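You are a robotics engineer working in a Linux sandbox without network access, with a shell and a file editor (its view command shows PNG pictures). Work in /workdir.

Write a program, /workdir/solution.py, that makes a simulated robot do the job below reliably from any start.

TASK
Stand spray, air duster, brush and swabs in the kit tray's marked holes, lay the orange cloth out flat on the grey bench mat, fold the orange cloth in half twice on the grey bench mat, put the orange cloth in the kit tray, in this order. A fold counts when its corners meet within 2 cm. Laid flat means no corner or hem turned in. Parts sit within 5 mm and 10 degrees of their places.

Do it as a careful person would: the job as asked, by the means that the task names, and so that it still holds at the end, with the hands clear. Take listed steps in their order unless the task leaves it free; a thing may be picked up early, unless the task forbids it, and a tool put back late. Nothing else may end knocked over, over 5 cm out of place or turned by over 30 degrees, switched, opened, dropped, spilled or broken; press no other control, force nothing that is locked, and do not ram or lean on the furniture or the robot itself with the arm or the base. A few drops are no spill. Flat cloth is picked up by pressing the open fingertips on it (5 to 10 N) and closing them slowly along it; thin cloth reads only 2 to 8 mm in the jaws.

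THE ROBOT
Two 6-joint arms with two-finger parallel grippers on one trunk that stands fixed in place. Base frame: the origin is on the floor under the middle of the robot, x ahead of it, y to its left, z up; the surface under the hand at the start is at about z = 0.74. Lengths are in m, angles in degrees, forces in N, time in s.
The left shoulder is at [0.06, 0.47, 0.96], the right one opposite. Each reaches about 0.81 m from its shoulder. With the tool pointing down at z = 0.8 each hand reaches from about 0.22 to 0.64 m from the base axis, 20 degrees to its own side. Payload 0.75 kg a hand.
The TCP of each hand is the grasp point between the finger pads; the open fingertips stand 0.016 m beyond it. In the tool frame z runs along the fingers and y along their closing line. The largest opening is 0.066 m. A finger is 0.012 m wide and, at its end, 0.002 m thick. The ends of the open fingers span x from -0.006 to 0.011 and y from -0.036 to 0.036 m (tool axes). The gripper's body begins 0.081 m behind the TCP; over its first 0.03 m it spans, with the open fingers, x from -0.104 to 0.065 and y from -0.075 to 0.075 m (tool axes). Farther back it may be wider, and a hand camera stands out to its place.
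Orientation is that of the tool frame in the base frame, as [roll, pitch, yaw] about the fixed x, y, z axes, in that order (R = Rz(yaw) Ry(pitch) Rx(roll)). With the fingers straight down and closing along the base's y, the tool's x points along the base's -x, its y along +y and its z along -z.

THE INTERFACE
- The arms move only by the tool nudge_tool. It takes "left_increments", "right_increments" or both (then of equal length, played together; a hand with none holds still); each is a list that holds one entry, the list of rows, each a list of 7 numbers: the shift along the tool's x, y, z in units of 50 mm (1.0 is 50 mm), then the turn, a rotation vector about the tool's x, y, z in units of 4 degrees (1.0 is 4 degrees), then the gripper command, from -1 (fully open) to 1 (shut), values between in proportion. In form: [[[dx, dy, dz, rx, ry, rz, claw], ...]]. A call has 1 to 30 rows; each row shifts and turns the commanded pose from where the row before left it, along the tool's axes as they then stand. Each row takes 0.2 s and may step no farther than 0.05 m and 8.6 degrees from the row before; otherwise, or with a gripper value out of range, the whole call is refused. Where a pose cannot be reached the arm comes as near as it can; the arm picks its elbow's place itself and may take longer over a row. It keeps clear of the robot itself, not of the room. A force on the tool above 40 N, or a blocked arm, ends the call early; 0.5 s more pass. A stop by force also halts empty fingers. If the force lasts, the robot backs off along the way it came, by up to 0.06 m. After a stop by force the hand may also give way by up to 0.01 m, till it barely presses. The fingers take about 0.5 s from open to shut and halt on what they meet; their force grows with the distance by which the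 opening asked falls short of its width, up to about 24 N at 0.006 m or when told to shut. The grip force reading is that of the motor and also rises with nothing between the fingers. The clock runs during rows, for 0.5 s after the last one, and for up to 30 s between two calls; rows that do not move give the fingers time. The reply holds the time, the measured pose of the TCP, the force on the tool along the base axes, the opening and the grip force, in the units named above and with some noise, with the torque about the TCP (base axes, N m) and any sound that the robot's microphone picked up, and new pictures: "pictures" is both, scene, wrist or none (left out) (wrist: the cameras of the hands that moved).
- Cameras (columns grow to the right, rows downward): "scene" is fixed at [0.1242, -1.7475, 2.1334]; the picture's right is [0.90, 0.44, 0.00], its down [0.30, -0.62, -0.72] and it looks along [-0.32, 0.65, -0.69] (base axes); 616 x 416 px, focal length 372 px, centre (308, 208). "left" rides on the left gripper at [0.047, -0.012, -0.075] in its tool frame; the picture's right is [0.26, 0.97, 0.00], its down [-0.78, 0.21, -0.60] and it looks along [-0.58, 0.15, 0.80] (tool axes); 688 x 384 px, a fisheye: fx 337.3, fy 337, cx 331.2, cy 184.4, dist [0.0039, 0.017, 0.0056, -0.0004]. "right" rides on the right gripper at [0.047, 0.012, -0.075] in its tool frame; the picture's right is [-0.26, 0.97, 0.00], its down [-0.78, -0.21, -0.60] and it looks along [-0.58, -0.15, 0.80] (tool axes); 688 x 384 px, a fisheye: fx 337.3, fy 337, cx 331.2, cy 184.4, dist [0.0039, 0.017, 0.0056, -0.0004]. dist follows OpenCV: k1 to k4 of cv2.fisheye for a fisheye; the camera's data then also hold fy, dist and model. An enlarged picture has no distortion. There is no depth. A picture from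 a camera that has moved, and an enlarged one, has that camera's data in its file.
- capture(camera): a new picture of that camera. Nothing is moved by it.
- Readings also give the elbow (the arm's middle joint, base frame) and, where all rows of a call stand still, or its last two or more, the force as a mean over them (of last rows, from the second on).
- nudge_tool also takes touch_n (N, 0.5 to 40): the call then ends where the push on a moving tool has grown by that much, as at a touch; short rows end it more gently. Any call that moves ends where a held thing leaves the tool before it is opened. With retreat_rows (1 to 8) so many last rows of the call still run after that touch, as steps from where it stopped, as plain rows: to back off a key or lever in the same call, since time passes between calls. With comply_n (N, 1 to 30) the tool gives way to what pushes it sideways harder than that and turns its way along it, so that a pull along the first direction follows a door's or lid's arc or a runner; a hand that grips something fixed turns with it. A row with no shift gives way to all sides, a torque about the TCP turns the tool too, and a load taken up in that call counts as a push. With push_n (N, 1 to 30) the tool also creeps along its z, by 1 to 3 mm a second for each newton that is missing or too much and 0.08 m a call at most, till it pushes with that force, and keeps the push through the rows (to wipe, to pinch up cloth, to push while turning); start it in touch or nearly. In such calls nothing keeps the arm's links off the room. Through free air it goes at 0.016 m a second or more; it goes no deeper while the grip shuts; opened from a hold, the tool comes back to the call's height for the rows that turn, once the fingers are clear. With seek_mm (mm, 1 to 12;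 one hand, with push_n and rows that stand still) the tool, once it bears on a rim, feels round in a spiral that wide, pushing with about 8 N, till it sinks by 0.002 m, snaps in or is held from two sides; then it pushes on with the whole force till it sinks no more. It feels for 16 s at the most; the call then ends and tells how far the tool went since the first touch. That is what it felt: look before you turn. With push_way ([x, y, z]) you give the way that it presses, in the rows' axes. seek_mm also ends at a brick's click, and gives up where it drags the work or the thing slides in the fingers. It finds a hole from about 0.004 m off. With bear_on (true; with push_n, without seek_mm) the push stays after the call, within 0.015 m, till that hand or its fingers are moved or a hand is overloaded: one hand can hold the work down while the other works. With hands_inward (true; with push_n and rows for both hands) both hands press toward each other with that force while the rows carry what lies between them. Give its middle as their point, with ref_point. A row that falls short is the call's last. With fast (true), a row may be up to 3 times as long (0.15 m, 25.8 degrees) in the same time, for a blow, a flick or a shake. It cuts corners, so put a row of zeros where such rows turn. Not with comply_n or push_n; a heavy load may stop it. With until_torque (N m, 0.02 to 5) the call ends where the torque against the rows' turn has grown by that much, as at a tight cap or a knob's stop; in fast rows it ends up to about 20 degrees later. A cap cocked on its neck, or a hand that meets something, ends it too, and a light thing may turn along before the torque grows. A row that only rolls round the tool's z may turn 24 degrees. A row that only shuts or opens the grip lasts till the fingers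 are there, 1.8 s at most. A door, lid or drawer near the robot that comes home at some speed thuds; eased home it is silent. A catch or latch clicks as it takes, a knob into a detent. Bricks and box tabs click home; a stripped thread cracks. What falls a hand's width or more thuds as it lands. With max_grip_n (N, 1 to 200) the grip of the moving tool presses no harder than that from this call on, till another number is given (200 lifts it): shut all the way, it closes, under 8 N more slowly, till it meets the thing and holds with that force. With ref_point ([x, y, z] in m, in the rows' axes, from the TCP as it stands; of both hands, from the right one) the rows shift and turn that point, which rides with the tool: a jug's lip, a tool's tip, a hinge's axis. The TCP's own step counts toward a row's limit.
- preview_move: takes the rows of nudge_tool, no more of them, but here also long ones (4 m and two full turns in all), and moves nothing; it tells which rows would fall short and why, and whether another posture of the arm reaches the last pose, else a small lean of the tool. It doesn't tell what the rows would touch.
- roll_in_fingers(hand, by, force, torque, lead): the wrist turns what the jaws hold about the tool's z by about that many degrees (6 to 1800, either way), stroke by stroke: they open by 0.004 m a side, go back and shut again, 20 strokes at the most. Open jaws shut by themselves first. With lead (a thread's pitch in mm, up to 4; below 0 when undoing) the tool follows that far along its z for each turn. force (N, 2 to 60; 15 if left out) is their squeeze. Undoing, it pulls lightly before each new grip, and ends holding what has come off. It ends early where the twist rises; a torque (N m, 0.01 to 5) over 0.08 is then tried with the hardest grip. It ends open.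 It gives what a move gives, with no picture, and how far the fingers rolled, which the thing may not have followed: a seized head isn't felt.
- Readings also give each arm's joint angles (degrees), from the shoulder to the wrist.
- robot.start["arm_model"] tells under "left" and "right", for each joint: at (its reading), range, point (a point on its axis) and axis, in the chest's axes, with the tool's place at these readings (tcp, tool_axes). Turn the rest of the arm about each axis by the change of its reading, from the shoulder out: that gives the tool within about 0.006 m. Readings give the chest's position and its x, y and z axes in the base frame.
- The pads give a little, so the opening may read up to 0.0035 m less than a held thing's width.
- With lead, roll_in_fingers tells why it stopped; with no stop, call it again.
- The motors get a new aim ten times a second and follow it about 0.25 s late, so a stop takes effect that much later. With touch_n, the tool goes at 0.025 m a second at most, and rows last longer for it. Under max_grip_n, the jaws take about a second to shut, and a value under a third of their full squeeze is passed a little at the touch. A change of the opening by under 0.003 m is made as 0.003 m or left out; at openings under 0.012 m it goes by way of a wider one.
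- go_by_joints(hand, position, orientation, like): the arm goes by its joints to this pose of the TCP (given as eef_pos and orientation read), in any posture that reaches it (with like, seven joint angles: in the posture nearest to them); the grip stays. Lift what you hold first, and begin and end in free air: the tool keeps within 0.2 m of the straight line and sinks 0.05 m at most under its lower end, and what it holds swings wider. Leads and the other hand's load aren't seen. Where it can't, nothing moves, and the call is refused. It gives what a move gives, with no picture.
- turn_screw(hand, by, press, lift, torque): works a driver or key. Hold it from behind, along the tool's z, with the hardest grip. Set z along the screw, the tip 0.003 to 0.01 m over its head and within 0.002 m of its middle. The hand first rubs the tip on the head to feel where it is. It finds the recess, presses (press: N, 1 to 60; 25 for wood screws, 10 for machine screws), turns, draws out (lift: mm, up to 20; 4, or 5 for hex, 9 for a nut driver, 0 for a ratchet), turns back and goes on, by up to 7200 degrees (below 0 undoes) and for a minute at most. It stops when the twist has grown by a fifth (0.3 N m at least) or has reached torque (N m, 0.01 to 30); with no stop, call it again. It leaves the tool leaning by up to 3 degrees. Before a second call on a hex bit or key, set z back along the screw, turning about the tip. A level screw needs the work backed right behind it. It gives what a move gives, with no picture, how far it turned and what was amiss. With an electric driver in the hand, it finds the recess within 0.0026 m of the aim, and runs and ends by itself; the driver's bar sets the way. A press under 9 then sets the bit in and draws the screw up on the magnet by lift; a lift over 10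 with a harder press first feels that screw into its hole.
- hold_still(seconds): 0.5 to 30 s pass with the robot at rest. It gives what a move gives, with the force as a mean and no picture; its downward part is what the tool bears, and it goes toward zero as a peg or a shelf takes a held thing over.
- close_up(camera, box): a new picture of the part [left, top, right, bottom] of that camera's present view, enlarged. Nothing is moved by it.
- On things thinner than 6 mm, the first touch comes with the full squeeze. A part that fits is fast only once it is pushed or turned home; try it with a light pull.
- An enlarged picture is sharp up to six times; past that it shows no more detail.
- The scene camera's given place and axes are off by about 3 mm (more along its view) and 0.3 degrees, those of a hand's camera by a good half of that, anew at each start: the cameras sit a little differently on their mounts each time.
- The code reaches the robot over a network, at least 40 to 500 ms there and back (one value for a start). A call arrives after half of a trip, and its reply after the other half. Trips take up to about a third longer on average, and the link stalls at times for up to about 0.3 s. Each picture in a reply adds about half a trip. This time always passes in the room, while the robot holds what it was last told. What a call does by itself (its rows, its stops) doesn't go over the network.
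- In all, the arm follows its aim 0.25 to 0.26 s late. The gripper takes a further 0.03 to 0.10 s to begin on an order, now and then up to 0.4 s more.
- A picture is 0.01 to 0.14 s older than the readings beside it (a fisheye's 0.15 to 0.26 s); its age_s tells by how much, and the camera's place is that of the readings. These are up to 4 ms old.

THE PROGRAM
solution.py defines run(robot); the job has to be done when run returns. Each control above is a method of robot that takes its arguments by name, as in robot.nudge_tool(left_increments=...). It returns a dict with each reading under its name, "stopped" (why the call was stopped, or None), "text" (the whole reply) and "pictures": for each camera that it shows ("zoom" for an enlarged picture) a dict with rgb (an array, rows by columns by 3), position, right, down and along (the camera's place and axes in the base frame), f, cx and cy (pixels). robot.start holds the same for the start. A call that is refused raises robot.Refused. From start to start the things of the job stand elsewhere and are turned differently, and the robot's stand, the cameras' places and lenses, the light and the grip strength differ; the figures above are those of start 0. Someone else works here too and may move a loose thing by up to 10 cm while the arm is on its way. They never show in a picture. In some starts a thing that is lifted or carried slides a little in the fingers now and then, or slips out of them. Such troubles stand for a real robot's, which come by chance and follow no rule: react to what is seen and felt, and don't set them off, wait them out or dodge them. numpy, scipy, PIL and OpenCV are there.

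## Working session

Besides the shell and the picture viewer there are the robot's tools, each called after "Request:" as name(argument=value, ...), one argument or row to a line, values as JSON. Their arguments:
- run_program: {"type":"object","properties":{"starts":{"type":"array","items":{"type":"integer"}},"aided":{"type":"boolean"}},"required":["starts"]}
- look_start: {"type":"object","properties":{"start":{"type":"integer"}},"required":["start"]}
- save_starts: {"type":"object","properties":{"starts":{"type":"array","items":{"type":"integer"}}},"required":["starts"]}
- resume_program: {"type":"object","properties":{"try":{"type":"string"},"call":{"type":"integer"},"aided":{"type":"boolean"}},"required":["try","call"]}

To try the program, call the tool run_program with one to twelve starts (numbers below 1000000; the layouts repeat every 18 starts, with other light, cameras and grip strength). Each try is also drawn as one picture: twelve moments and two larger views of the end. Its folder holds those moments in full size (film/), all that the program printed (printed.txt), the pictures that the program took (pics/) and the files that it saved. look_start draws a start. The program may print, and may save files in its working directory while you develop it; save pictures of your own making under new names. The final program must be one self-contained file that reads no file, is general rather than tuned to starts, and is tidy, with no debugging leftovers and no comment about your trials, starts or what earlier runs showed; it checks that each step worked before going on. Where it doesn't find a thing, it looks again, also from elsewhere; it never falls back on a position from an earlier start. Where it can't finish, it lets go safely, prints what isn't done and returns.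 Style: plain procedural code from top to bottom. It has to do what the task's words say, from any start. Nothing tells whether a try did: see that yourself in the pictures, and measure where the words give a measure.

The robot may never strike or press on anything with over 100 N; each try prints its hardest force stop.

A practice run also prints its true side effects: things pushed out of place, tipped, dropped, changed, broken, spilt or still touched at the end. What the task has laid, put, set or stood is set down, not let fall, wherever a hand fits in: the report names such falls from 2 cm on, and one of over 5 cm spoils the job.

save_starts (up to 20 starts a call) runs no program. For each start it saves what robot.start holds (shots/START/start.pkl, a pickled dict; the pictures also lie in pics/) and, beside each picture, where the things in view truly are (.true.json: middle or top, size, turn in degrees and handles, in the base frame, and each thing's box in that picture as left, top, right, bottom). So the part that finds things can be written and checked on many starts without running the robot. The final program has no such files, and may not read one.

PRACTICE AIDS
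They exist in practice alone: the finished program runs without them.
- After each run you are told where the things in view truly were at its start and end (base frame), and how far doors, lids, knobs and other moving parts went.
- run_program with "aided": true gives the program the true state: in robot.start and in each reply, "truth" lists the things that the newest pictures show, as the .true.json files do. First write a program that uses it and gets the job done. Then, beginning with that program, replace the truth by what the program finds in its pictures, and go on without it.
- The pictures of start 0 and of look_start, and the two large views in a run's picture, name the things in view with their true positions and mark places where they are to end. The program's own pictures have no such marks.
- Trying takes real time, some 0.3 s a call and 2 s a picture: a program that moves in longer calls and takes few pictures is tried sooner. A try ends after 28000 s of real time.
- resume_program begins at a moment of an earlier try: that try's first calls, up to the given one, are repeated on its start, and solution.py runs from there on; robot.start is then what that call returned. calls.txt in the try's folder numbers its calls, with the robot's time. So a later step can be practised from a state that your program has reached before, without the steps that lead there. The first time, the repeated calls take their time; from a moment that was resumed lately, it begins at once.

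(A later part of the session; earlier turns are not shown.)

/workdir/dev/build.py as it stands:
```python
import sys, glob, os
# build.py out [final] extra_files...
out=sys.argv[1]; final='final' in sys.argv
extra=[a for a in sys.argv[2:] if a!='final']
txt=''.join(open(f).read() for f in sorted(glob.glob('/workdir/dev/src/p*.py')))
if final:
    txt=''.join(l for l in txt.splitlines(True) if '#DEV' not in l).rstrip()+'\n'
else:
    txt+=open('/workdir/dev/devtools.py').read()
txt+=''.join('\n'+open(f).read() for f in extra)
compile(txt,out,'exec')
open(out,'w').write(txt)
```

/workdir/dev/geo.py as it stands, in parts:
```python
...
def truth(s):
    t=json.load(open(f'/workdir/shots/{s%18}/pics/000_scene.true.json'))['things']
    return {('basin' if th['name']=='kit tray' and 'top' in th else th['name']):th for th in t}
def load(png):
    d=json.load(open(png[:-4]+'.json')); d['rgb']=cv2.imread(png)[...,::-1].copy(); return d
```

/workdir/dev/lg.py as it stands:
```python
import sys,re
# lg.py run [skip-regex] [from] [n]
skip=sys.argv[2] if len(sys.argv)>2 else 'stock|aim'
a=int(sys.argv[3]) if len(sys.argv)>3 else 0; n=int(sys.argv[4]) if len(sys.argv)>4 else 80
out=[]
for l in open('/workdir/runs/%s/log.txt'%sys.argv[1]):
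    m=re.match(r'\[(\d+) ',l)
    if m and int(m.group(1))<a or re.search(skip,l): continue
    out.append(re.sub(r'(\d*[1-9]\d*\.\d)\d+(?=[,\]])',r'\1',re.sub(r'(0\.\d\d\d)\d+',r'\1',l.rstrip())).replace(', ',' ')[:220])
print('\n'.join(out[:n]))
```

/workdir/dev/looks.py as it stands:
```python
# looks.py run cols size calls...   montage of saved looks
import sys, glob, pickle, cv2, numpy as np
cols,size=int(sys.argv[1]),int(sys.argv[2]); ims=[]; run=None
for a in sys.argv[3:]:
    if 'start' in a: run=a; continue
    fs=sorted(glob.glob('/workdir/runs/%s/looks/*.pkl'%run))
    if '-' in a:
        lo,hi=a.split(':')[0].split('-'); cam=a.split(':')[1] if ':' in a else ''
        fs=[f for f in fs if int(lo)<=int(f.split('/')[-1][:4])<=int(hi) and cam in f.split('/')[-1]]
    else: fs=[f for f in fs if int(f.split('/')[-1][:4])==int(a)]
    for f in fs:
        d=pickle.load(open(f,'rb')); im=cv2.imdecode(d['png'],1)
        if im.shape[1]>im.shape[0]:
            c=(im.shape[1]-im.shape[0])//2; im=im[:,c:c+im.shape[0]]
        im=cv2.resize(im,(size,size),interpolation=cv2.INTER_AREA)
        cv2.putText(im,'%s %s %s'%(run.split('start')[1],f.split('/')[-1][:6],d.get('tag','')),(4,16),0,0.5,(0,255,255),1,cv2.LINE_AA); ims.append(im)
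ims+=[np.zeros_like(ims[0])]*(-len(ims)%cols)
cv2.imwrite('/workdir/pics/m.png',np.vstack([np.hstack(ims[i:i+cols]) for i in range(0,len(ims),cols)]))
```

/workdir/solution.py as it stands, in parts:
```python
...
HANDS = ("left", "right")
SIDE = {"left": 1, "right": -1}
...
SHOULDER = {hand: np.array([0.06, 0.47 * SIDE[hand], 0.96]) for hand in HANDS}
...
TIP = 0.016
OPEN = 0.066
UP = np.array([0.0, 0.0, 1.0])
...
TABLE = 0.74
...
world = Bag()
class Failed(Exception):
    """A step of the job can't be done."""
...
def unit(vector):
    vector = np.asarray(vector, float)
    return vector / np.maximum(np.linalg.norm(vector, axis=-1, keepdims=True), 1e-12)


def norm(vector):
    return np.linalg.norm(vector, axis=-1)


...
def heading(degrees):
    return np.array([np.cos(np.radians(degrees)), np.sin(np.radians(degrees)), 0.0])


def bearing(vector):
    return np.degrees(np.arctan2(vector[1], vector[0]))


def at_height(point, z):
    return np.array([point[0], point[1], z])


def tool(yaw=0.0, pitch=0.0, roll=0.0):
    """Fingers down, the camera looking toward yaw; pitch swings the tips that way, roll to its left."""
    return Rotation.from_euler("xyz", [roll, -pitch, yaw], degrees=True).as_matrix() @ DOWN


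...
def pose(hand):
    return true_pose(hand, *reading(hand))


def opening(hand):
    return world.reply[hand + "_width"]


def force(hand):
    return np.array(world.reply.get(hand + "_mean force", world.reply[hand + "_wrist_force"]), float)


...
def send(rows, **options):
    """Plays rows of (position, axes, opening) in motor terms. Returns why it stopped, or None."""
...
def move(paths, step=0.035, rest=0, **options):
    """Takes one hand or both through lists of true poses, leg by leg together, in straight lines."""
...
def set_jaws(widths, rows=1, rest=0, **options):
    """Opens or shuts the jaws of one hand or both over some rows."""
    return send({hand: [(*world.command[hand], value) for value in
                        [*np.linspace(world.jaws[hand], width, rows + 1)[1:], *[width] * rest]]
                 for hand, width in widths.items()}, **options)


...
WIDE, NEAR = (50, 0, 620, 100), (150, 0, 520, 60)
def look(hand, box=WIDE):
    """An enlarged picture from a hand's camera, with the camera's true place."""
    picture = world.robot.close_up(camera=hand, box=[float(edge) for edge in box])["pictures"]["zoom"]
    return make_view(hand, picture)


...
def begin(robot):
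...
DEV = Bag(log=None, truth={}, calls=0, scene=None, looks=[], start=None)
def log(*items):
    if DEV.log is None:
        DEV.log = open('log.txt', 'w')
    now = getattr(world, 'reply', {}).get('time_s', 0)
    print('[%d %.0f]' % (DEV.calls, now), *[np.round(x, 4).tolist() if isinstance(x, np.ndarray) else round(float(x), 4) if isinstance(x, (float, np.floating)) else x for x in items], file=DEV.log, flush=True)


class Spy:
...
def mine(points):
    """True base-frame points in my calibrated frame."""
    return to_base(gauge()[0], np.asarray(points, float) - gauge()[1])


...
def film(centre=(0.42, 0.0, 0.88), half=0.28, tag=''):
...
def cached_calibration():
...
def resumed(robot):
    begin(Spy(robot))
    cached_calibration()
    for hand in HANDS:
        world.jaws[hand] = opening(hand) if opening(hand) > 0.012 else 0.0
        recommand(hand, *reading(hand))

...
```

View /workdir/pics/m.png

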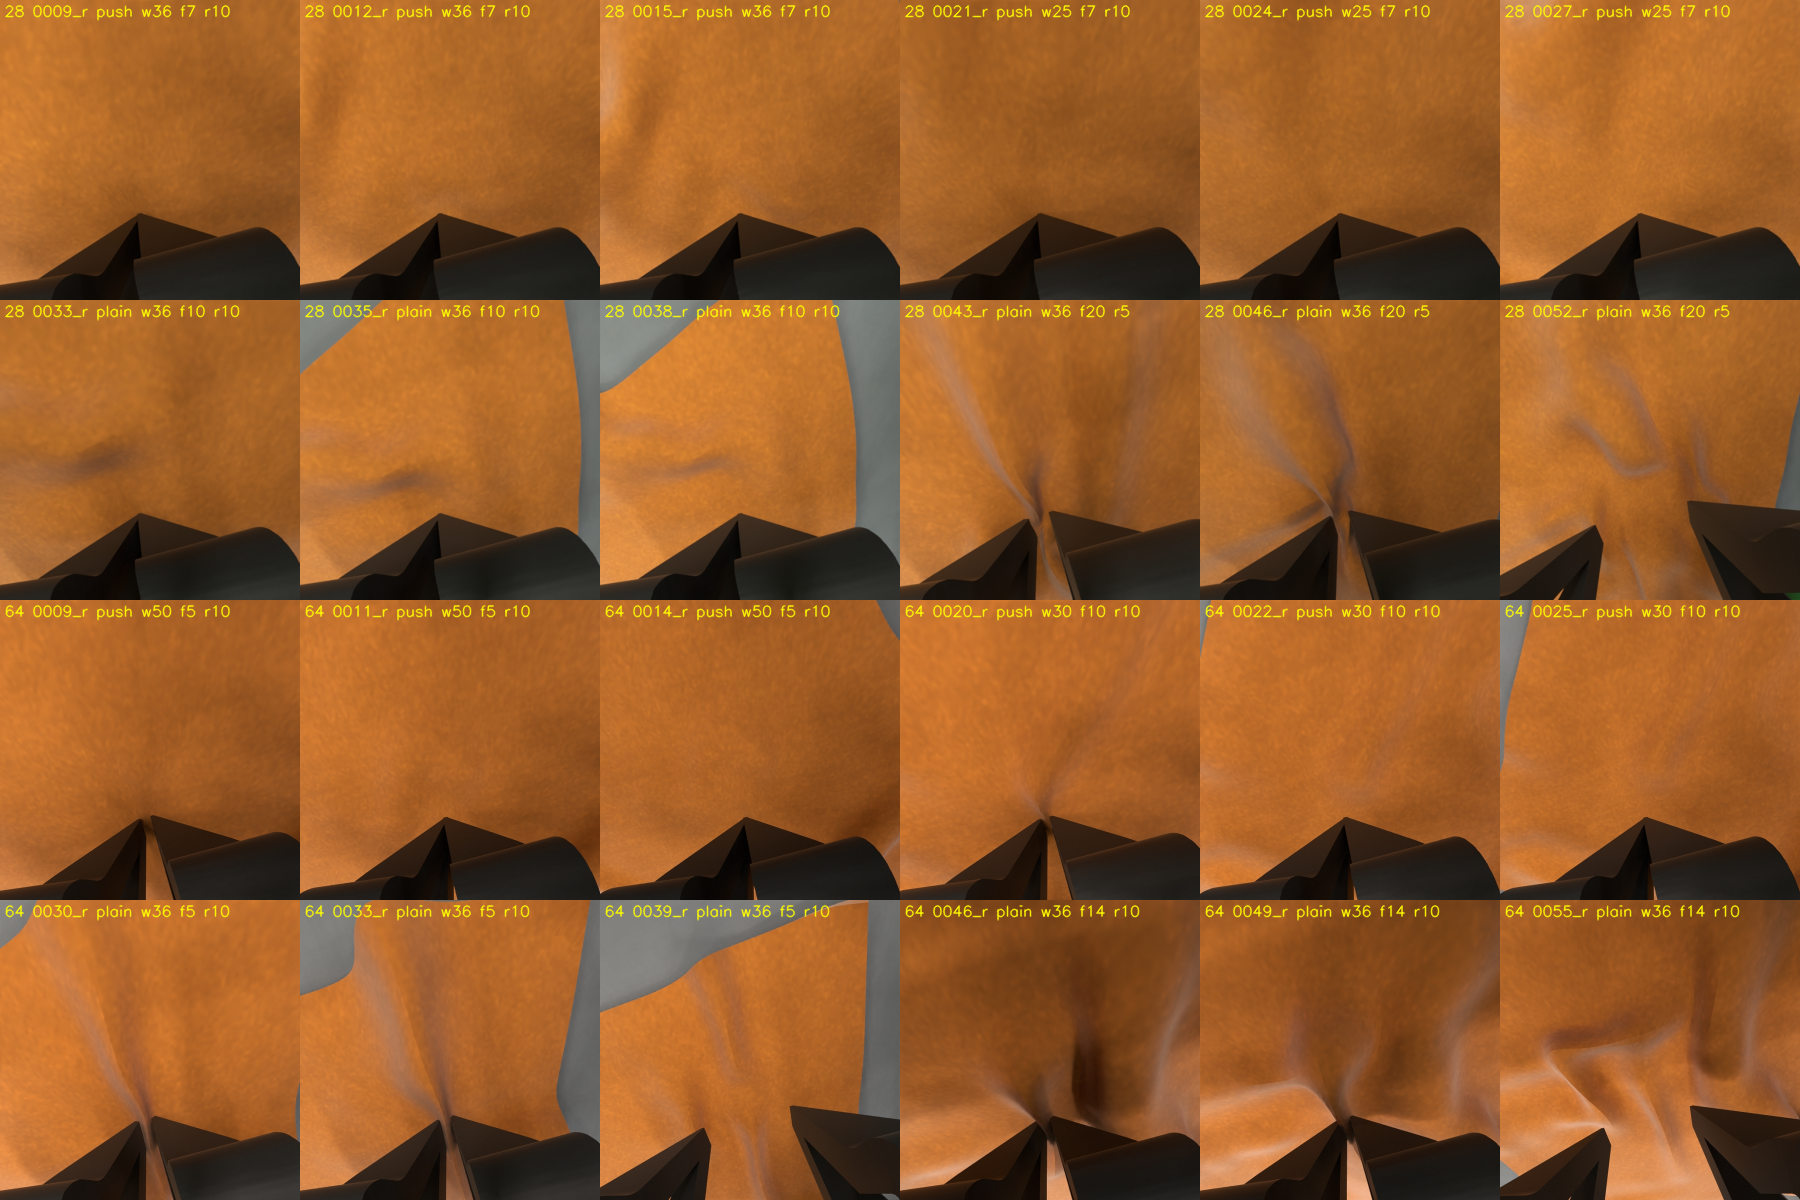

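```bash
cd /workdir
python3 - <<'E'
import json,glob,numpy as np
for s in range(18):
    f=glob.glob('shots/%d/pics/*scene*.true.json'%s)[0]; T=json.load(open(f)); T=T if isinstance(T,list) else T.get('things',T)
    d={t['name']+('_t' if 'top' in t and t['name']=='kit tray' else ''):t for t in T}
    tr=d['kit tray']['centre']
    print(s,'tray %.2f %.2f'%tuple(tr[:2]),'items',[tuple(np.round(d[n]['centre'][:2],2).tolist()) for n in ('screen spray bottle','air duster can','keyboard brush','swab tube')],'c',np.round(np.array(d['orange cloth']['own_corners'])[:,:2],2).tolist())
E
```

```text
0 tray 0.35 -0.29 items [(0.55, 0.11), (0.48, 0.25), (0.28, 0.2), (0.41, 0.28)] c [[0.34, 0.01], [0.44, -0.03], [0.41, -0.09], [0.51, 0.12]]
1 tray 0.35 -0.29 items [(0.31, 0.16), (0.24, 0.18), (0.45, 0.26), (0.53, 0.11)] c [[0.29, 0.02], [0.36, -0.06], [0.33, -0.09], [0.45, 0.08]]
2 tray 0.35 -0.34 items [(0.26, 0.14), (0.38, 0.09), (0.25, 0.09), (0.45, 0.2)] c [[0.35, -0.0], [0.43, -0.07], [0.47, -0.2], [0.5, 0.08]]
3 tray 0.41 -0.29 items [(0.25, 0.09), (0.25, 0.18), (0.24, 0.24), (0.63, 0.27)] c [[0.33, 0.03], [0.43, -0.02], [0.47, -0.14], [0.5, 0.12]]
4 tray 0.35 -0.29 items [(0.26, 0.1), (0.6, 0.21), (0.29, 0.16), (0.38, 0.14)] c [[0.35, 0.01], [0.43, -0.05], [0.53, -0.18], [0.54, 0.1]]
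5 tray 0.35 -0.24 items [(0.26, 0.24), (0.41, 0.27), (0.34, 0.18), (0.38, 0.34)] c [[0.29, 0.1], [0.36, 0.02], [0.39, -0.1], [0.46, 0.16]]
6 tray 0.41 -0.29 items [(0.33, 0.2), (0.64, 0.09), (0.44, 0.18), (0.49, 0.21)] c [[0.36, 0.02], [0.44, -0.04], [0.43, -0.09], [0.53, 0.12]]
7 tray 0.46 -0.29 items [(0.36, 0.19), (0.34, 0.27), (0.3, 0.12), (0.48, 0.27)] c [[0.36, -0.01], [0.46, -0.04], [0.51, -0.16], [0.51, 0.13]]
8 tray 0.35 -0.34 items [(0.25, 0.08), (0.41, 0.18), (0.33, 0.13), (0.27, 0.25)] c [[0.27, -0.05], [0.37, -0.08], [0.46, -0.18], [0.43, 0.06]]
9 tray 0.46 -0.29 items [(0.47, 0.18), (0.43, 0.12), (0.3, 0.14), (0.72, 0.26)] c [[0.42, -0.0], [0.53, -0.04], [0.59, -0.16], [0.57, 0.11]]
10 tray 0.35 -0.29 items [(0.27, 0.22), (0.54, 0.24), (0.23, 0.14), (0.42, 0.25)] c [[0.3, 0.05], [0.39, 0.0], [0.47, -0.1], [0.46, 0.17]]
11 tray 0.35 -0.19 items [(0.29, 0.3), (0.37, 0.26), (0.23, 0.27), (0.47, 0.36)] c [[0.27, 0.15], [0.36, 0.08], [0.35, 0.03], [0.44, 0.23]]
12 tray 0.41 -0.39 items [(0.43, 0.12), (0.56, 0.15), (0.4, 0.19), (0.32, 0.07)] c [[0.32, -0.07], [0.42, -0.11], [0.5, -0.23], [0.48, 0.04]]
13 tray 0.35 -0.29 items [(0.26, 0.28), (0.62, 0.26), (0.36, 0.26), (0.23, 0.19)] c [[0.33, 0.0], [0.43, -0.04], [0.49, -0.15], [0.48, 0.12]]
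14 tray 0.35 -0.29 items [(0.51, 0.26), (0.29, 0.1), (0.22, 0.14), (0.38, 0.12)] c [[0.37, 0.03], [0.45, -0.04], [0.5, -0.17], [0.55, 0.11]]
15 tray 0.41 -0.19 items [(0.59, 0.38), (0.65, 0.28), (0.42, 0.26), (0.29, 0.37)] c [[0.31, 0.16], [0.38, 0.07], [0.35, 0.03], [0.46, 0.2]]
16 tray 0.35 -0.24 items [(0.4, 0.3), (0.4, 0.24), (0.38, 0.17), (0.23, 0.23)] c [[0.31, 0.06], [0.42, 0.02], [0.48, -0.08], [0.46, 0.18]]
17 tray 0.35 -0.29 items [(0.24, 0.2), (0.33, 0.11), (0.27, 0.28), (0.52, 0.22)] c [[0.25, 0.0], [0.34, -0.05], [0.39, -0.18], [0.43, 0.08]]
```

```bash
cd /workdir && cat > dev/ex.py <<'E'
def corners():
    return mine(DEV.truth['orange cloth']['own_corners'])

def state(hand, tag=''):
    p, R = pose(hand)
    log(tag, hand, 'p', p * 1000, 'F', force(hand), 'w', opening(hand))

def tip_pose(point, axes):
    return np.asarray(point, float) - axes @ [0.0035, 0, TIP], axes

def tip(hand):
    p, R = pose(hand)
    return p + R @ [0.0035, 0, TIP]

def bear_down(hands, newtons):
    for _ in range(12):
        rows = {}
        for hand in hands:
            short = newtons - force(hand)[2]
            if short > 0.2 * newtons:
                position, axes = world.command[hand]
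                way = UP + 0.5 * unit(at_height(position - SHOULDER[hand], 0)) * (short < newtons - 2.5)
                rows[hand] = [(position - way * min(0.004, short * 0.0006), axes, world.jaws[hand])]
        if not rows:
            return
        send(rows)

def hover(goals, z, over=0.07):
    G = {h: tip_pose(at_height(p, z), R) for h, (p, R) in goals.items()}
    if move({h: [(g[0] + over * UP, g[1])] for h, g in G.items()}, 0.04): raise Failed('hover')
    if move({h: [(g[0] + 0.008 * UP, g[1])] for h, g in G.items()}, 0.02): raise Failed('hover')
    move({h: [(g[0] + (g[0] - pose(h)[0]) * [1, 1, 0], g[1])] for h, g in G.items()}, 0.02)

def shut(hands, push, step=0.005):
    for k in range(4):
        bear_down(hands, push)
        w = max(opening(h) for h in hands)
        widths = [*np.arange(w - step, 0.011, -step), 0.0]
        if not send({h: [(*world.command[h], x) for x in widths] for h in hands}): break

def pinch(goals, width=0.05, push=9, lift=0.03, z=TABLE, over=0.07, films=False, step=0.005):
    hands = list(goals)
    for h in hands: world.jaws[h] = width
    hover(goals, z + 0.006, over)
    bear_down(hands, push)
    before = {h: ((tip(h) - at_height(goals[h][0], TABLE)) * 1000).round(1).tolist() + force(h).tolist() for h in hands}
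    shut(hands, push, step)
    closed = {h: ((tip(h) - at_height(goals[h][0], TABLE)) * 1000).round(1).tolist() + [force(h)[2], opening(h)] for h in hands}
    if films:
        film(np.mean([g[0] for g in goals.values()], 0), 0.14, 'closed')
    for h in hands:
        DEV.tag = 'closed'; look(h, NEAR); DEV.tag = ''
    move({h: [(pose(h)[0] + lift * UP, goals[h][1])] for h in hands}, 0.012)
    for h in hands: log('pinch', h, width, before[h], np.array(closed[h]), 'lifted', opening(h))
    return all(opening(h) > 0.0015 for h in hands)

def sure_pinch(goals, width=0.05, **kw):
    todo = dict(goals)
    for k in range(3):
        pinch(todo, width if k == 0 else OPEN, over=0.07 if k == 0 else 0.02, **kw)
        todo = {h: g for h, g in todo.items() if opening(h) < 0.0015}
        if not todo: return
    raise Failed('pinch')

def holding(*hands):
    log('holding', [opening(h) for h in hands])
    if min(opening(h) for h in hands) < 0.0015: raise Failed('lost')

def unpinch(hands, width=0.045, push=4):
    axes = {h: pose(h)[1] for h in hands}
    if push:
        bear_down(hands, push)
        for h in hands: state(h, 'down')
    for h in hands: world.jaws[h] = max(opening(h), 0.008)
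    set_jaws({h: width for h in hands}, rows=int(width / 0.007))
    move({h: [(pose(h)[0] + 0.06 * UP, axes[h])] for h in hands}, 0.015)

def overview(tag, centre=(0.42, 0.03)):
    for h in HANDS: world.jaws[h] = OPEN
    move({h: [(at_height(pose(h)[0], max(pose(h)[0][2], 0.88)), pose(h)[1]),
              (np.array([centre[0] + 0.05, centre[1] + 0.12 * SIDE[h], 1.03]), tool(-20 * SIDE[h], 30, 0))] for h in HANDS}, 0.045, rest=1)
    DEV.tag = tag; look('left'); look('right')
    film((*centre, 0.76), 0.2, tag)

def both(x, z, half, yaw, pitch=0, roll=0):
    return {h: [tip_pose([x, DEV.yc + SIDE[h] * half, z], tool(yaw * SIDE[h], pitch, roll * SIDE[h]))] for h in HANDS}

def path(*ways):
    return {h: [w[h][0] for w in ways] for h in HANDS}
E
cat > dev/e8.py <<'E'
def steps():
    k = DEV.start // 18
    world.robot.capture(camera='scene')
    c = corners()
    DEV.yc = yc = -0.005
    W = (0.045, 0.055, 0.066, 0.055)[k]
    inset = W / 2 + 0.006
    half = 0.15 - (inset + W / 2) * 0.707 + 0.002
    # round 1
    e = bearing(c[3] - c[2]) - 90
    sure_pinch({'left': (c[3] + heading(e - 125) * inset, tool(e + 45)), 'right': (c[2] + heading(e + 125) * inset, tool(e - 45))}, W)
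    move(path(both(0.40, 0.93, half - 0.015, 45), both(0.27, 1.05, half, 45)), 0.03, rest=2); film((0.3, 0, 0.92), tag='hang'); holding(*HANDS)
    move(path(both(0.23, 1.04, half, 45), both(0.33, 0.97, half, 45), both(0.47, 0.82, half, 45, 0, -15), both(0.58, 0.755, half, 45, 0, -25)), 0.03)
    unpinch(HANDS, push=0)
    overview('round1')
    # round 2
    c = corners(); order = np.argsort(c[:, 0]); near = c[order[:2]]; near = near[np.argsort(-near[:, 1])]
    e = unit(at_height(near[0] - near[1], 0)); yaw = bearing(e) - 90
    if norm(near[0] - near[1]) < 0.22: raise Failed('tail')
    sure_pinch({h: (p + heading(yaw - 45 * SIDE[h]) * inset, tool(yaw - 45 * SIDE[h], 10)) for h, p in zip(HANDS, near)}, W)
    move(path(both(0.36, 0.92, half, -45, 15), both(0.50, 1.05, half, -45, 30), both(0.60, 1.05, half, -45, 42)), 0.035, rest=3); film((0.55, 0, 0.92), tag='hang2'); holding(*HANDS)
    move(path(both(0.55, 1.01, half, -45, 35), both(0.40, 0.84, half, -45, 20), both(0.33, 0.775, half, -45, 10), both(0.285, 0.752, half, -45, 10)), 0.03)
    unpinch(HANDS, min(W + 0.012, OPEN), push=(5, 5, 5, 0)[k])
    overview('round2')
    # fold 1
    c = corners(); order = np.argsort(c[:, 1]); mids = {'right': c[order[:2]].mean(0), 'left': c[order[2:]].mean(0)}
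    e = unit(at_height(mids['left'] - mids['right'], 0)); yaw = bearing(e) - 90
    span = norm(mids['left'] - mids['right']) / 2 - 0.018
    sure_pinch({h: (mids[h] - e * SIDE[h] * 0.018, tool(yaw - 90 * SIDE[h], 10)) for h in HANDS}, (0.05, 0.055, 0.066, 0.066)[k], films=True)
    move(path(both(0.42, 0.84, span, -90, 10), both(0.46, 0.90, span, -90, 15), both(0.50, 0.90, span, -90, 20)), 0.025, rest=3); film((0.48, 0, 0.85), 0.2, tag='hang3'); holding(*HANDS)
    move(path(both(0.46, 0.87, span, -90, 15), both(0.36, 0.785, span, -90, 10), both(0.31, 0.757, span, -90, 10)), 0.025)
    film((0.42, 0.02, 0.76), 0.2, 'laid')
    unpinch(HANDS, 0.04, push=0)
    overview('fold1', (0.38, 0.0))

def run(robot):
    begin(Spy(robot))
    cached_calibration()
    try:
        steps()
    except Failed as e:
        print('FAILED', e)
E
python3 dev/build.py solution.py dev/ex.py dev/e8.py
```

```text
(no output)
```

Request:
run_program(
  starts=[13,31,49,67],
  aided=true,
)

```text
start 13: the program ran to its end; ended at 111 s after 70 calls; force stops 0; side effects: none; picture: runs/018_start13/film.png
truly, at the start (base frame, m): screen spray bottle middle [0.257, 0.283, 0.795], turned 1.0 degrees; air duster can middle [0.619, 0.26, 0.802], turned 100.0 degrees; keyboard brush middle [0.357, 0.263, 0.788], turned -66.0 degrees; swab tube middle [0.227, 0.191, 0.783], turned 38.0 degrees; orange cloth middle [0.428, -0.023, 0.76], its own corners [[0.327, 0.003, 0.77], [0.427, -0.042, 0.743], [0.493, -0.153, 0.778], [0.482, 0.118, 0.743]], 35% lying open; grey bench mat top [0.484, -0.048, 0.74], turned -90.0 degrees; kit tray top [0.315, -0.29, 0.744], turned -90.0 degrees; kit tray middle [0.355, -0.29, 0.757], turned -90.0 degrees; key cap middle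 [0.395, -0.527, 0.757], turned -90.0 degrees; key cap middle [0.355, -0.527, 0.757], turned -90.0 degrees; key cap middle [0.435, -0.527, 0.757], turned -90.0 degrees; key cap middle [0.315, -0.527, 0.757], turned -90.0 degrees; key cap middle [0.275, -0.527, 0.757], turned 0.0 degrees
truly, at the end (base frame, m): screen spray bottle middle [0.257, 0.283, 0.795], turned 1.0 degrees; air duster can middle [0.619, 0.26, 0.802], turned 100.0 degrees; keyboard brush middle [0.357, 0.263, 0.788], turned -66.0 degrees; swab tube middle [0.227, 0.191, 0.783], turned 38.0 degrees; orange cloth middle [0.383, -0.001, 0.746], its own corners [[0.444, 0.156, 0.744], [0.435, -0.158, 0.743], [0.449, -0.163, 0.747], [0.451, 0.155, 0.749]], 49% lying open; grey bench mat top [0.484, -0.048, 0.74], turned -90.0 degrees; kit tray top [0.315, -0.29, 0.744], turned -90.0 degrees; kit tray middle [0.355, -0.29, 0.757], turned -90.0 degrees

start 31: the program ran to its end; ended at 166 s after 92 calls; force stops 0; side effects: none; picture: runs/018_start31/film.png
truly, at the start (base frame, m): screen spray bottle middle [0.257, 0.283, 0.795], turned 1.0 degrees; air duster can middle [0.619, 0.26, 0.802], turned 100.0 degrees; keyboard brush middle [0.357, 0.263, 0.788], turned -66.0 degrees; swab tube middle [0.227, 0.191, 0.783], turned 38.0 degrees; orange cloth middle [0.428, -0.023, 0.76], its own corners [[0.327, 0.003, 0.77], [0.427, -0.042, 0.743], [0.493, -0.153, 0.778], [0.482, 0.118, 0.743]], 35% lying open; grey bench mat top [0.484, -0.048, 0.74], turned -90.0 degrees; kit tray top [0.315, -0.29, 0.744], turned -90.0 degrees; kit tray middle [0.355, -0.29, 0.757], turned -90.0 degrees
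truly, at the end (base frame, m): screen spray bottle middle [0.257, 0.283, 0.795], turned 1.0 degrees; air duster can middle [0.619, 0.26, 0.802], turned 100.0 degrees; keyboard brush middle [0.357, 0.263, 0.788], turned -66.0 degrees; swab tube middle [0.227, 0.191, 0.783], turned 38.0 degrees; orange cloth middle [0.377, -0.007, 0.749], its own corners [[0.443, 0.149, 0.743], [0.382, -0.134, 0.743], [0.431, -0.17, 0.743], [0.449, 0.142, 0.746]], 46% lying open; grey bench mat top [0.484, -0.048, 0.74], turned -90.0 degrees; kit tray top [0.315, -0.29, 0.744], turned -90.0 degrees; kit tray middle [0.355, -0.29, 0.757], turned -90.0 degrees

start 49: the program ran to its end; ended at 140 s after 97 calls; force stops 0; side effects: none; picture: runs/018_start49/film.png
truly, at the start (base frame, m): screen spray bottle middle [0.257, 0.283, 0.795], turned 1.0 degrees; air duster can middle [0.619, 0.26, 0.802], turned 100.0 degrees; keyboard brush middle [0.357, 0.263, 0.788], turned -66.0 degrees; swab tube middle [0.227, 0.191, 0.783], turned 38.0 degrees; orange cloth middle [0.428, -0.023, 0.76], its own corners [[0.327, 0.003, 0.77], [0.427, -0.042, 0.743], [0.493, -0.153, 0.778], [0.482, 0.118, 0.743]], 35% lying open; grey bench mat top [0.484, -0.048, 0.74], turned -90.0 degrees; kit tray top [0.315, -0.29, 0.744], turned -90.0 degrees; kit tray middle [0.355, -0.29, 0.757], turned -90.0 degrees
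truly, at the end (base frame, m): screen spray bottle middle [0.257, 0.283, 0.795], turned 1.0 degrees; air duster can middle [0.619, 0.26, 0.802], turned 100.0 degrees; keyboard brush middle [0.357, 0.263, 0.788], turned -66.0 degrees; swab tube middle [0.227, 0.191, 0.783], turned 38.0 degrees; orange cloth middle [0.386, -0.001, 0.753], its own corners [[0.441, 0.163, 0.743], [0.398, -0.148, 0.743], [0.415, -0.16, 0.755], [0.427, 0.146, 0.748]], 39% lying open; grey bench mat top [0.484, -0.048, 0.74], turned -90.0 degrees; kit tray top [0.315, -0.29, 0.744], turned -90.0 degrees; kit tray middle [0.355, -0.29, 0.757], turned -90.0 degrees

start 67: the program ran to its end; ended at 133 s after 82 calls; force stops 0; side effects: none; picture: runs/018_start67/film.png
truly, at the start (base frame, m): screen spray bottle middle [0.257, 0.283, 0.795], turned 1.0 degrees; air duster can middle [0.619, 0.26, 0.802], turned 100.0 degrees; keyboard brush middle [0.357, 0.263, 0.788], turned -66.0 degrees; swab tube middle [0.227, 0.191, 0.783], turned 38.0 degrees; orange cloth middle [0.428, -0.023, 0.76], its own corners [[0.327, 0.003, 0.77], [0.427, -0.042, 0.743], [0.493, -0.153, 0.778], [0.482, 0.118, 0.743]], 35% lying open; grey bench mat top [0.484, -0.048, 0.74], turned -90.0 degrees; kit tray top [0.315, -0.29, 0.744], turned -90.0 degrees; kit tray middle [0.355, -0.29, 0.757], turned -90.0 degrees
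truly, at the end (base frame, m): screen spray bottle middle [0.257, 0.283, 0.795], turned 1.0 degrees; air duster can middle [0.619, 0.26, 0.802], turned 100.0 degrees; keyboard brush middle [0.357, 0.263, 0.788], turned -66.0 degrees; swab tube middle [0.227, 0.191, 0.783], turned 38.0 degrees; orange cloth middle [0.374, -0.012, 0.75], its own corners [[0.445, 0.138, 0.743], [0.411, -0.116, 0.757], [0.433, -0.165, 0.743], [0.436, 0.145, 0.747]], 46% lying open; grey bench mat top [0.484, -0.048, 0.74], turned -90.0 degrees; kit tray top [0.315, -0.29, 0.744], turned -90.0 degrees; kit tray middle [0.355, -0.29, 0.757], turned -90.0 degrees
```

```bash
cd /workdir; for s in 13 31 49 67; do [ -f runs/018_start$s/cal.pkl ] && cp runs/018_start$s/cal.pkl dev/cache/$s.pkl; echo == $s; python3 dev/lg.py 018_start$s 'down|calibrated|holding|closed cloth|laid cloth|hang' 0 80 | cut -c1-170; done; python3 dev/looks.py 7 270 018_start13 0-200:scene 018_start31 0-200:scene 018_start49 0-200:scene 018_start67 0-200:scene
```

```text
== 13
[12 17] pinch left 0.045 [0.4 -0.9 3.2 -3.1 3.1 7.3] [2.9 -3.1 3.0 6.3 0.006] lifted 0.006
[12 17] pinch right 0.045 [-0.4 -0.6 0.6 -4.5 -4.2 8.5] [2.7 3.1 0.6 6.3 0.005] lifted 0.002
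[21 34] round1 cloth [[0.32 0.123 0.743] [0.321 -0.157 0.748] [0.604 -0.154 0.743] [0.589 0.159 0.743]] 0.88 0.77
[29 42] STOP stopped in row 3 (left hand): the held thing left the tool; the commanded pose is now the measured one
[33 53] pinch left 0.045 [1.3 0.2 3.8 -0.8 2.0 10.8] [0.8 -2.0 4.5 3.0 0.005] lifted 0.005
[33 53] pinch right 0.045 [1.5 0.5 1.7 -1.0 -0.7 8.9] [-0.6 3.9 3.0 3.2 0.005] lifted 0.002
[48 78] round2 cloth [[0.247 0.149 0.743] [0.266 -0.146 0.751] [0.574 -0.137 0.743] [0.523 0.15 0.743]] 0.88 0.776
[60 96] pinch left 0.05 [-0.4 -0.3 3.6 -0.6 2.9 12.1] [-2.4 -3.2 3.6 9.0 0.008] lifted 0.005
[60 96] pinch right 0.05 [0.1 0.8 1.6 -1.9 -3.1 9.9] [2.2 3.0 2.0 8.3 0.006] lifted 0.004
[70 110] fold1 cloth [[0.451 0.152 0.744] [0.44 -0.162 0.743] [0.453 -0.167 0.747] [0.458 0.151 0.749]] 0.49 0.758
== 31
[33 47] pinch left 0.055 [-0.1 -0.3 4.0 -1.8 1.2 10.3] [1.5 -1.6 3.8 8.0 0.006] lifted 0.004
[33 47] pinch right 0.055 [1.4 1.3 0.4 -0.2 -0.5 10.4] [2.4 5.1 0.8 7.2 0.002] lifted 0.002
[42 64] round1 cloth [[0.304 0.144 0.75] [0.318 -0.15 0.746] [0.602 -0.158 0.743] [0.594 0.149 0.743]] 0.88 0.773
[53 92] pinch left 0.055 [-0.0 -0.1 4.5 -2.4 3.7 9.5] [-4.9 -7.2 4.6 10.0 0.004] lifted 0.004
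[53 92] pinch right 0.055 [0.3 1.7 1.9 -1.4 -3.6 9.4] [-7.4 10.0 1.9 8.1 0.004] lifted 0.004
[69 120] round2 cloth [[0.269 0.127 0.756] [0.273 -0.161 0.745] [0.561 -0.129 0.743] [0.53 0.127 0.743]] 0.81 0.773
[77 131] STOP stopped in row 7 (left hand): the held thing left the tool; the commanded pose is now the measured one
[82 146] pinch left 0.055 [1.0 -0.8 4.7 -1.6 2.0 13.0] [4.1 -2.5 6.0 2.1 0.005] lifted 0.005
[82 146] pinch right 0.055 [0.8 0.8 2.1 0.5 -1.5 13.5] [2.2 3.0 3.3 1.9 0.004] lifted 0.004
[92 165] fold1 cloth [[0.45 0.144 0.743] [0.386 -0.139 0.743] [0.435 -0.175 0.743] [0.456 0.137 0.746]] 0.46 0.774
== 49
[30 29] STOP stopped in row 7 (right hand): the held thing left the tool; the commanded pose is now the measured one
[38 39] pinch left 0.066 [0.6 -0.8 0.6 -1.9 1.6 8.4] [4.3 -4.8 0.8 7.3 0.003] lifted 0.003
[38 39] pinch right 0.066 [0.6 1.3 -0.0 0.3 -0.9 10.8] [4.0 6.5 0.6 8.9 0.003] lifted 0.003
[47 55] round1 cloth [[0.3 0.085 0.748] [0.429 -0.152 0.746] [0.614 -0.153 0.743] [0.593 0.142 0.743]] 0.7 0.777
[58 74] pinch left 0.066 [0.9 -0.0 1.2 -2.6 3.8 13.8] [-3.6 -7.3 1.8 7.2 0.008] lifted 0.007
[58 74] pinch right 0.066 [1.3 0.0 3.4 1.7 -0.1 9.5] [-9.2 6.9 2.7 11.0 0.007] lifted 0.006
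[75 102] round2 cloth [[0.277 0.142 0.743] [0.286 -0.159 0.743] [0.55 -0.172 0.743] [0.544 0.107 0.743]] 0.75 0.772
[87 126] pinch left 0.066 [0.1 0.2 -0.3 -5.0 5.6 11.1] [1.0 -1.7 -1.0 9.4 0.002] lifted 0.002
[87 126] pinch right 0.066 [0.6 1.2 0.8 -3.3 -3.3 8.8] [7.8 -1.0 0.9 5.4 0.002] lifted 0.002
[97 139] fold1 cloth [[0.449 0.158 0.743] [0.403 -0.152 0.743] [0.42 -0.165 0.755] [0.435 0.141 0.748]] 0.39 0.784
== 67
[33 40] pinch left 0.055 [0.8 0.2 3.0 -0.6 1.0 12.5] [3.3 -2.2 3.6 7.2 0.007] lifted 0.006
[33 40] pinch right 0.055 [0.9 1.0 1.3 -0.5 -1.0 12.8] [2.8 4.7 2.2 7.4 0.005] lifted 0.002
[42 56] round1 cloth [[0.305 0.142 0.743] [0.327 -0.147 0.747] [0.601 -0.159 0.743] [0.588 0.154 0.743]] 0.87 0.772
[52 75] pinch left 0.055 [0.2 -0.2 4.2 -1.7 3.2 13.3] [-5.5 -7.3 4.3 9.1 0.007] lifted 0.006
[52 75] pinch right 0.055 [0.6 0.7 4.9 -0.1 -1.8 8.1] [-0.6 3.1 5.1 11.9 0.008] lifted 0.003
[61 90] round2 cloth [[0.265 0.126 0.762] [0.261 -0.128 0.754] [0.512 -0.178 0.743] [0.564 0.12 0.743]] 0.74 0.772
[72 109] pinch left 0.066 [0.3 -0.6 4.8 -0.8 1.3 8.1] [0.5 -2.0 4.3 7.0 0.007] lifted 0.004
[72 109] pinch right 0.066 [0.5 0.1 4.5 -1.1 -1.1 8.1] [-0.9 1.3 4.0 9.7 0.008] lifted 0.007
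[82 133] fold1 cloth [[0.454 0.133 0.743] [0.418 -0.121 0.757] [0.439 -0.17 0.743] [0.445 0.14 0.747]] 0.46 0.771
```

View /workdir/pics/m.png

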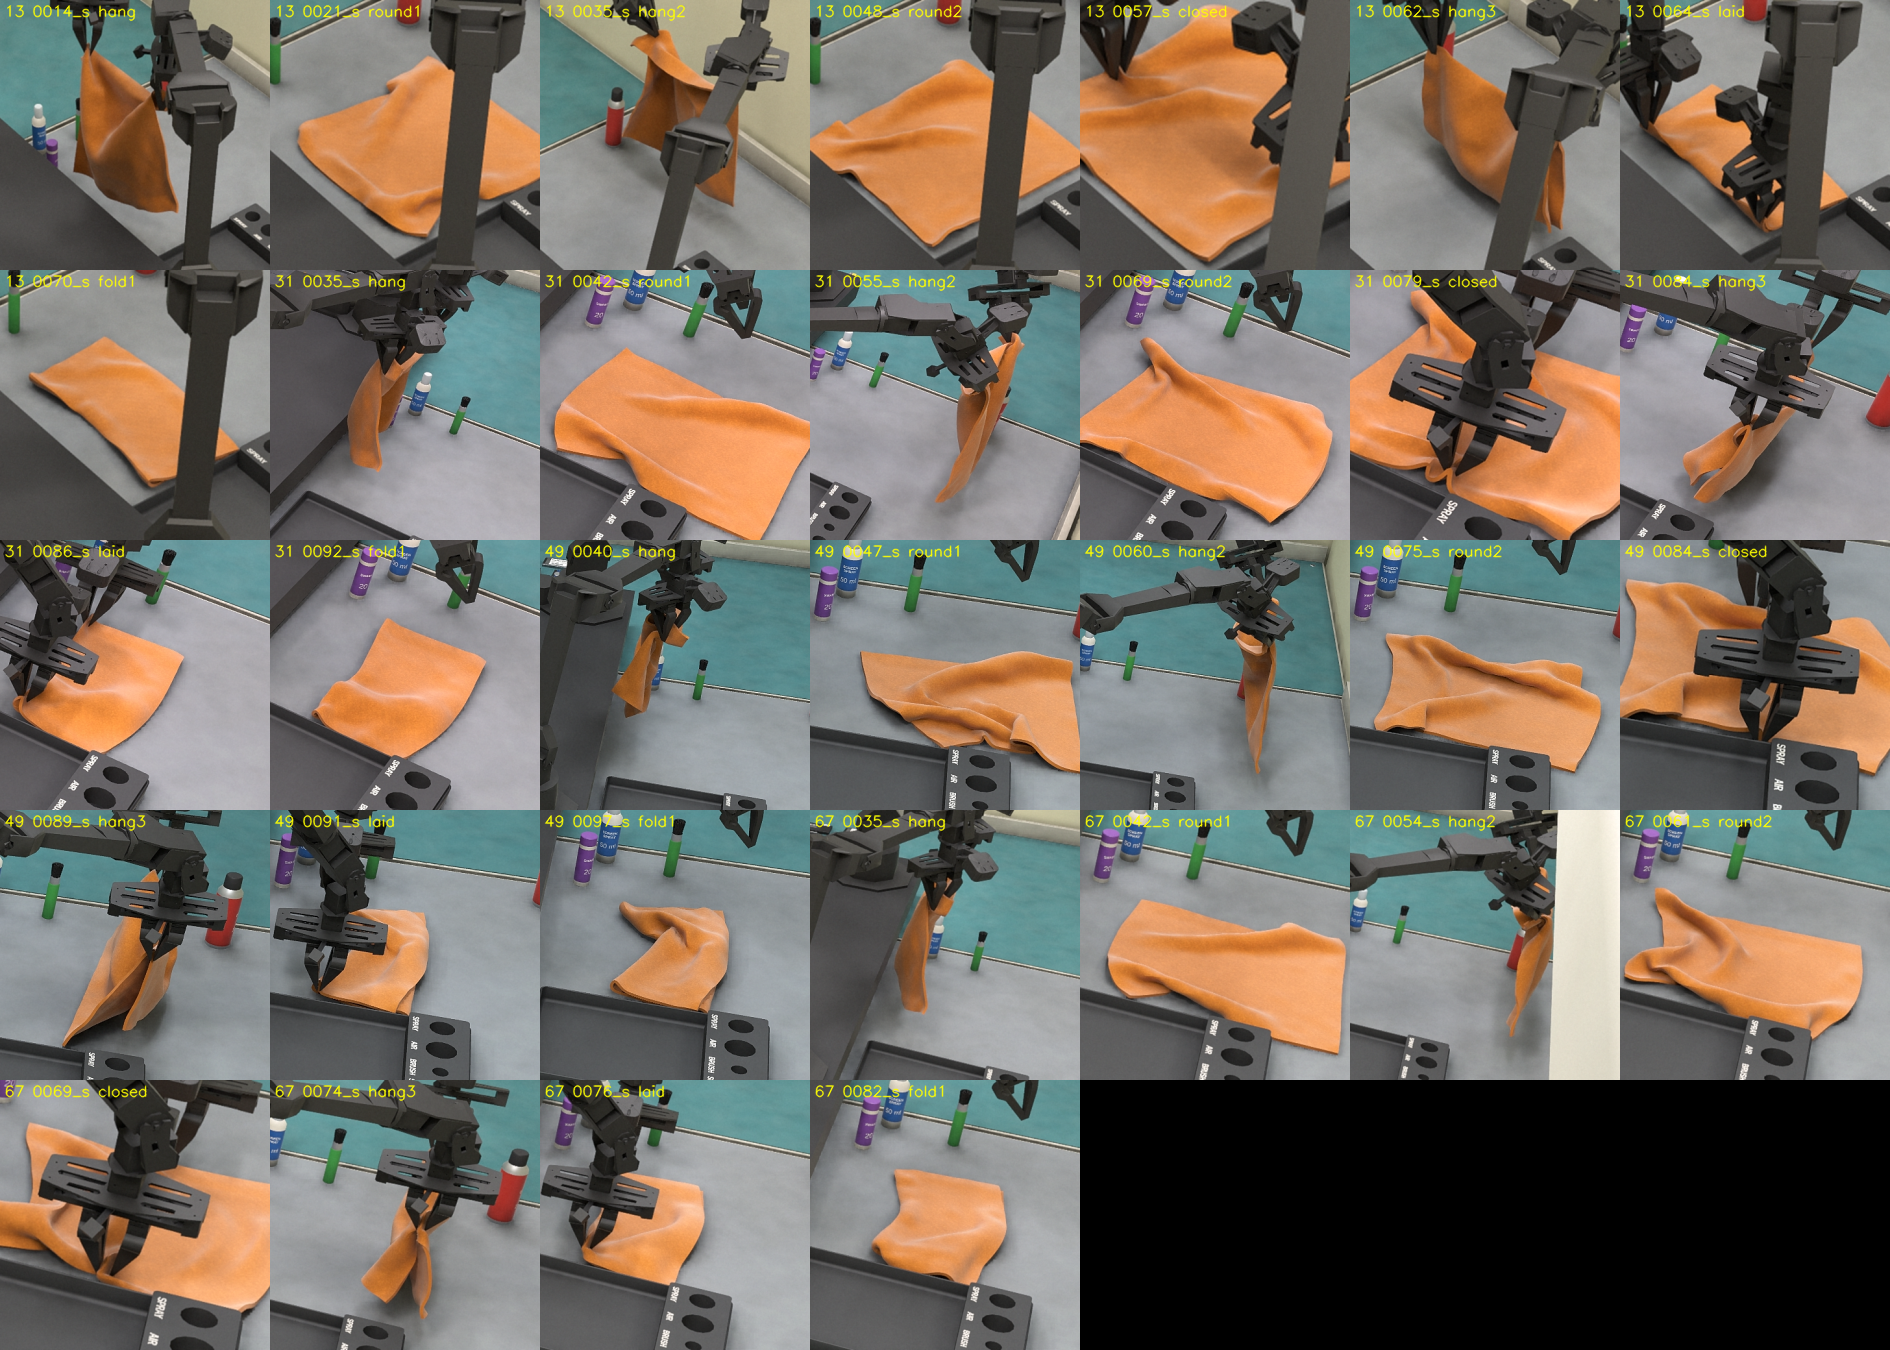

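```bash
cd /workdir
sed -n '43,49p;65,70p' runs/018_start13/calls.txt | tr '\n' ';'; cat > dev/e10.py <<'E'
def steps():
    k = int(os.path.basename(os.getcwd())[:3]) - 19
    world.robot.capture(camera='scene')
    c = corners(); m = c.mean(0); hand = 'right'
    inset, push, W = ((0.022, 9, 0.066), (0.05, 9, 0.066), (0.09, 20, 0.066))[k]
    p = np.array([0.302 + inset, m[1], TABLE])
    move({'left': [(np.array([0.50, 0.17, 0.93]), tool(-100, 30))]})
    pinch({hand: (p, tool(0, 0))}, W, push=push, z=TABLE + 0.012, films=True)
    holding(hand)
    move({hand: [tip_pose(p + 0.08 * UP, tool(0))]}, 0.015, rest=1); look('left'); film(p + 0.05 * UP, 0.15, 'up')
    move({hand: [tip_pose(p + 0.17 * UP, tool(0))]}, 0.015, rest=3); look('left'); film(p + 0.1 * UP, 0.15, 'hang'); holding(hand)
    move({hand: [tip_pose(p + [0, 0.08, 0.17], tool(0)), tip_pose(p + [0, 0.05, 0.145], tool(0)), tip_pose(p + [0, -0.06, 0.05], tool(0)), tip_pose(p + [0, -0.11, 0.02], tool(0))]}, 0.02)
    film(p, 0.15, 'laid')
    unpinch([hand], 0.05, push=0)
    overview('fold2', (0.38, -0.03))

def run(robot):
    resumed(robot)
    try:
        steps()
    except Failed as e:
        print('FAILED', e)
E
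python3 dev/build.py solution.py dev/ex.py dev/e10.py
```

```text
43 74.0 s nudge_tool;44 75.6 s nudge_tool;45 78.0 s nudge_tool;46 78.1 s close_up;47 78.3 s close_up;48 78.5 s close_up;49 81.2 s nudge_tool;65 105.3 s nudge_tool;66 106.8 s nudge_tool;67 110.0 s nudge_tool;68 110.1 s close_up;69 110.4 s close_up;70 110.6 s close_up;
```

Request:
resume_program(
  try="018_start13",
  call=67,
  aided=true,
)

```text
start 13: the program ran to its end; ended at 147 s after 34 calls; force stops 0; side effects: none; picture: runs/019_start13/film.png
truly, at the start (base frame, m): screen spray bottle middle [0.257, 0.283, 0.795], turned 1.0 degrees; air duster can middle [0.619, 0.26, 0.802], turned 100.0 degrees; keyboard brush middle [0.357, 0.263, 0.788], turned -66.0 degrees; swab tube middle [0.227, 0.191, 0.783], turned 38.0 degrees; orange cloth middle [0.428, -0.023, 0.76], its own corners [[0.327, 0.003, 0.77], [0.427, -0.042, 0.743], [0.493, -0.153, 0.778], [0.482, 0.118, 0.743]], 35% lying open; grey bench mat top [0.484, -0.048, 0.74], turned -90.0 degrees; kit tray top [0.315, -0.29, 0.744], turned -90.0 degrees; kit tray middle [0.355, -0.29, 0.757], turned -90.0 degrees; key cap middle [0.395, -0.527, 0.757], turned -90.0 degrees; key cap middle [0.355, -0.527, 0.757], turned -90.0 degrees; key cap middle [0.435, -0.527, 0.757], turned -90.0 degrees; key cap middle [0.315, -0.527, 0.757], turned -90.0 degrees; key cap middle [0.275, -0.527, 0.757], turned 0.0 degrees
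truly, at the end (base frame, m): screen spray bottle middle [0.257, 0.283, 0.795], turned 1.0 degrees; air duster can middle [0.619, 0.26, 0.802], turned 100.0 degrees; keyboard brush middle [0.357, 0.263, 0.788], turned -66.0 degrees; swab tube middle [0.227, 0.191, 0.783], turned 38.0 degrees; orange cloth middle [0.34, 0.045, 0.767], its own corners [[0.381, 0.09, 0.743], [0.352, 0.004, 0.743], [0.362, -0.004, 0.744], [0.388, 0.089, 0.748]], 19% lying open; grey bench mat top [0.484, -0.048, 0.74], turned -90.0 degrees; kit tray top [0.315, -0.29, 0.744], turned -90.0 degrees; kit tray middle [0.355, -0.29, 0.757], turned -90.0 degrees
```

Request:
resume_program(
  try="018_start13",
  call=67,
  aided=true,
)

```text
start 13: the program ran to its end; ended at 146 s after 36 calls; force stops 0; side effects: none; picture: runs/020_start13/film.png
truly, at the start (base frame, m): screen spray bottle middle [0.257, 0.283, 0.795], turned 1.0 degrees; air duster can middle [0.619, 0.26, 0.802], turned 100.0 degrees; keyboard brush middle [0.357, 0.263, 0.788], turned -66.0 degrees; swab tube middle [0.227, 0.191, 0.783], turned 38.0 degrees; orange cloth middle [0.428, -0.023, 0.76], its own corners [[0.327, 0.003, 0.77], [0.427, -0.042, 0.743], [0.493, -0.153, 0.778], [0.482, 0.118, 0.743]], 35% lying open; grey bench mat top [0.484, -0.048, 0.74], turned -90.0 degrees; kit tray top [0.315, -0.29, 0.744], turned -90.0 degrees; kit tray middle [0.355, -0.29, 0.757], turned -90.0 degrees; key cap middle [0.395, -0.527, 0.757], turned -90.0 degrees; key cap middle [0.355, -0.527, 0.757], turned -90.0 degrees; key cap middle [0.435, -0.527, 0.757], turned -90.0 degrees; key cap middle [0.315, -0.527, 0.757], turned -90.0 degrees; key cap middle [0.275, -0.527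, 0.757], turned 0.0 degrees
truly, at the end (base frame, m): screen spray bottle middle [0.257, 0.283, 0.795], turned 1.0 degrees; air duster can middle [0.619, 0.26, 0.802], turned 100.0 degrees; keyboard brush middle [0.357, 0.263, 0.788], turned -66.0 degrees; swab tube middle [0.227, 0.191, 0.783], turned 38.0 degrees; orange cloth middle [0.353, 0.033, 0.769], its own corners [[0.366, 0.077, 0.743], [0.389, -0.013, 0.743], [0.407, 0.013, 0.747], [0.363, 0.062, 0.746]], 19% lying open; grey bench mat top [0.484, -0.048, 0.74], turned -90.0 degrees; kit tray top [0.315, -0.29, 0.744], turned -90.0 degrees; kit tray middle [0.355, -0.29, 0.757], turned -90.0 degrees
```

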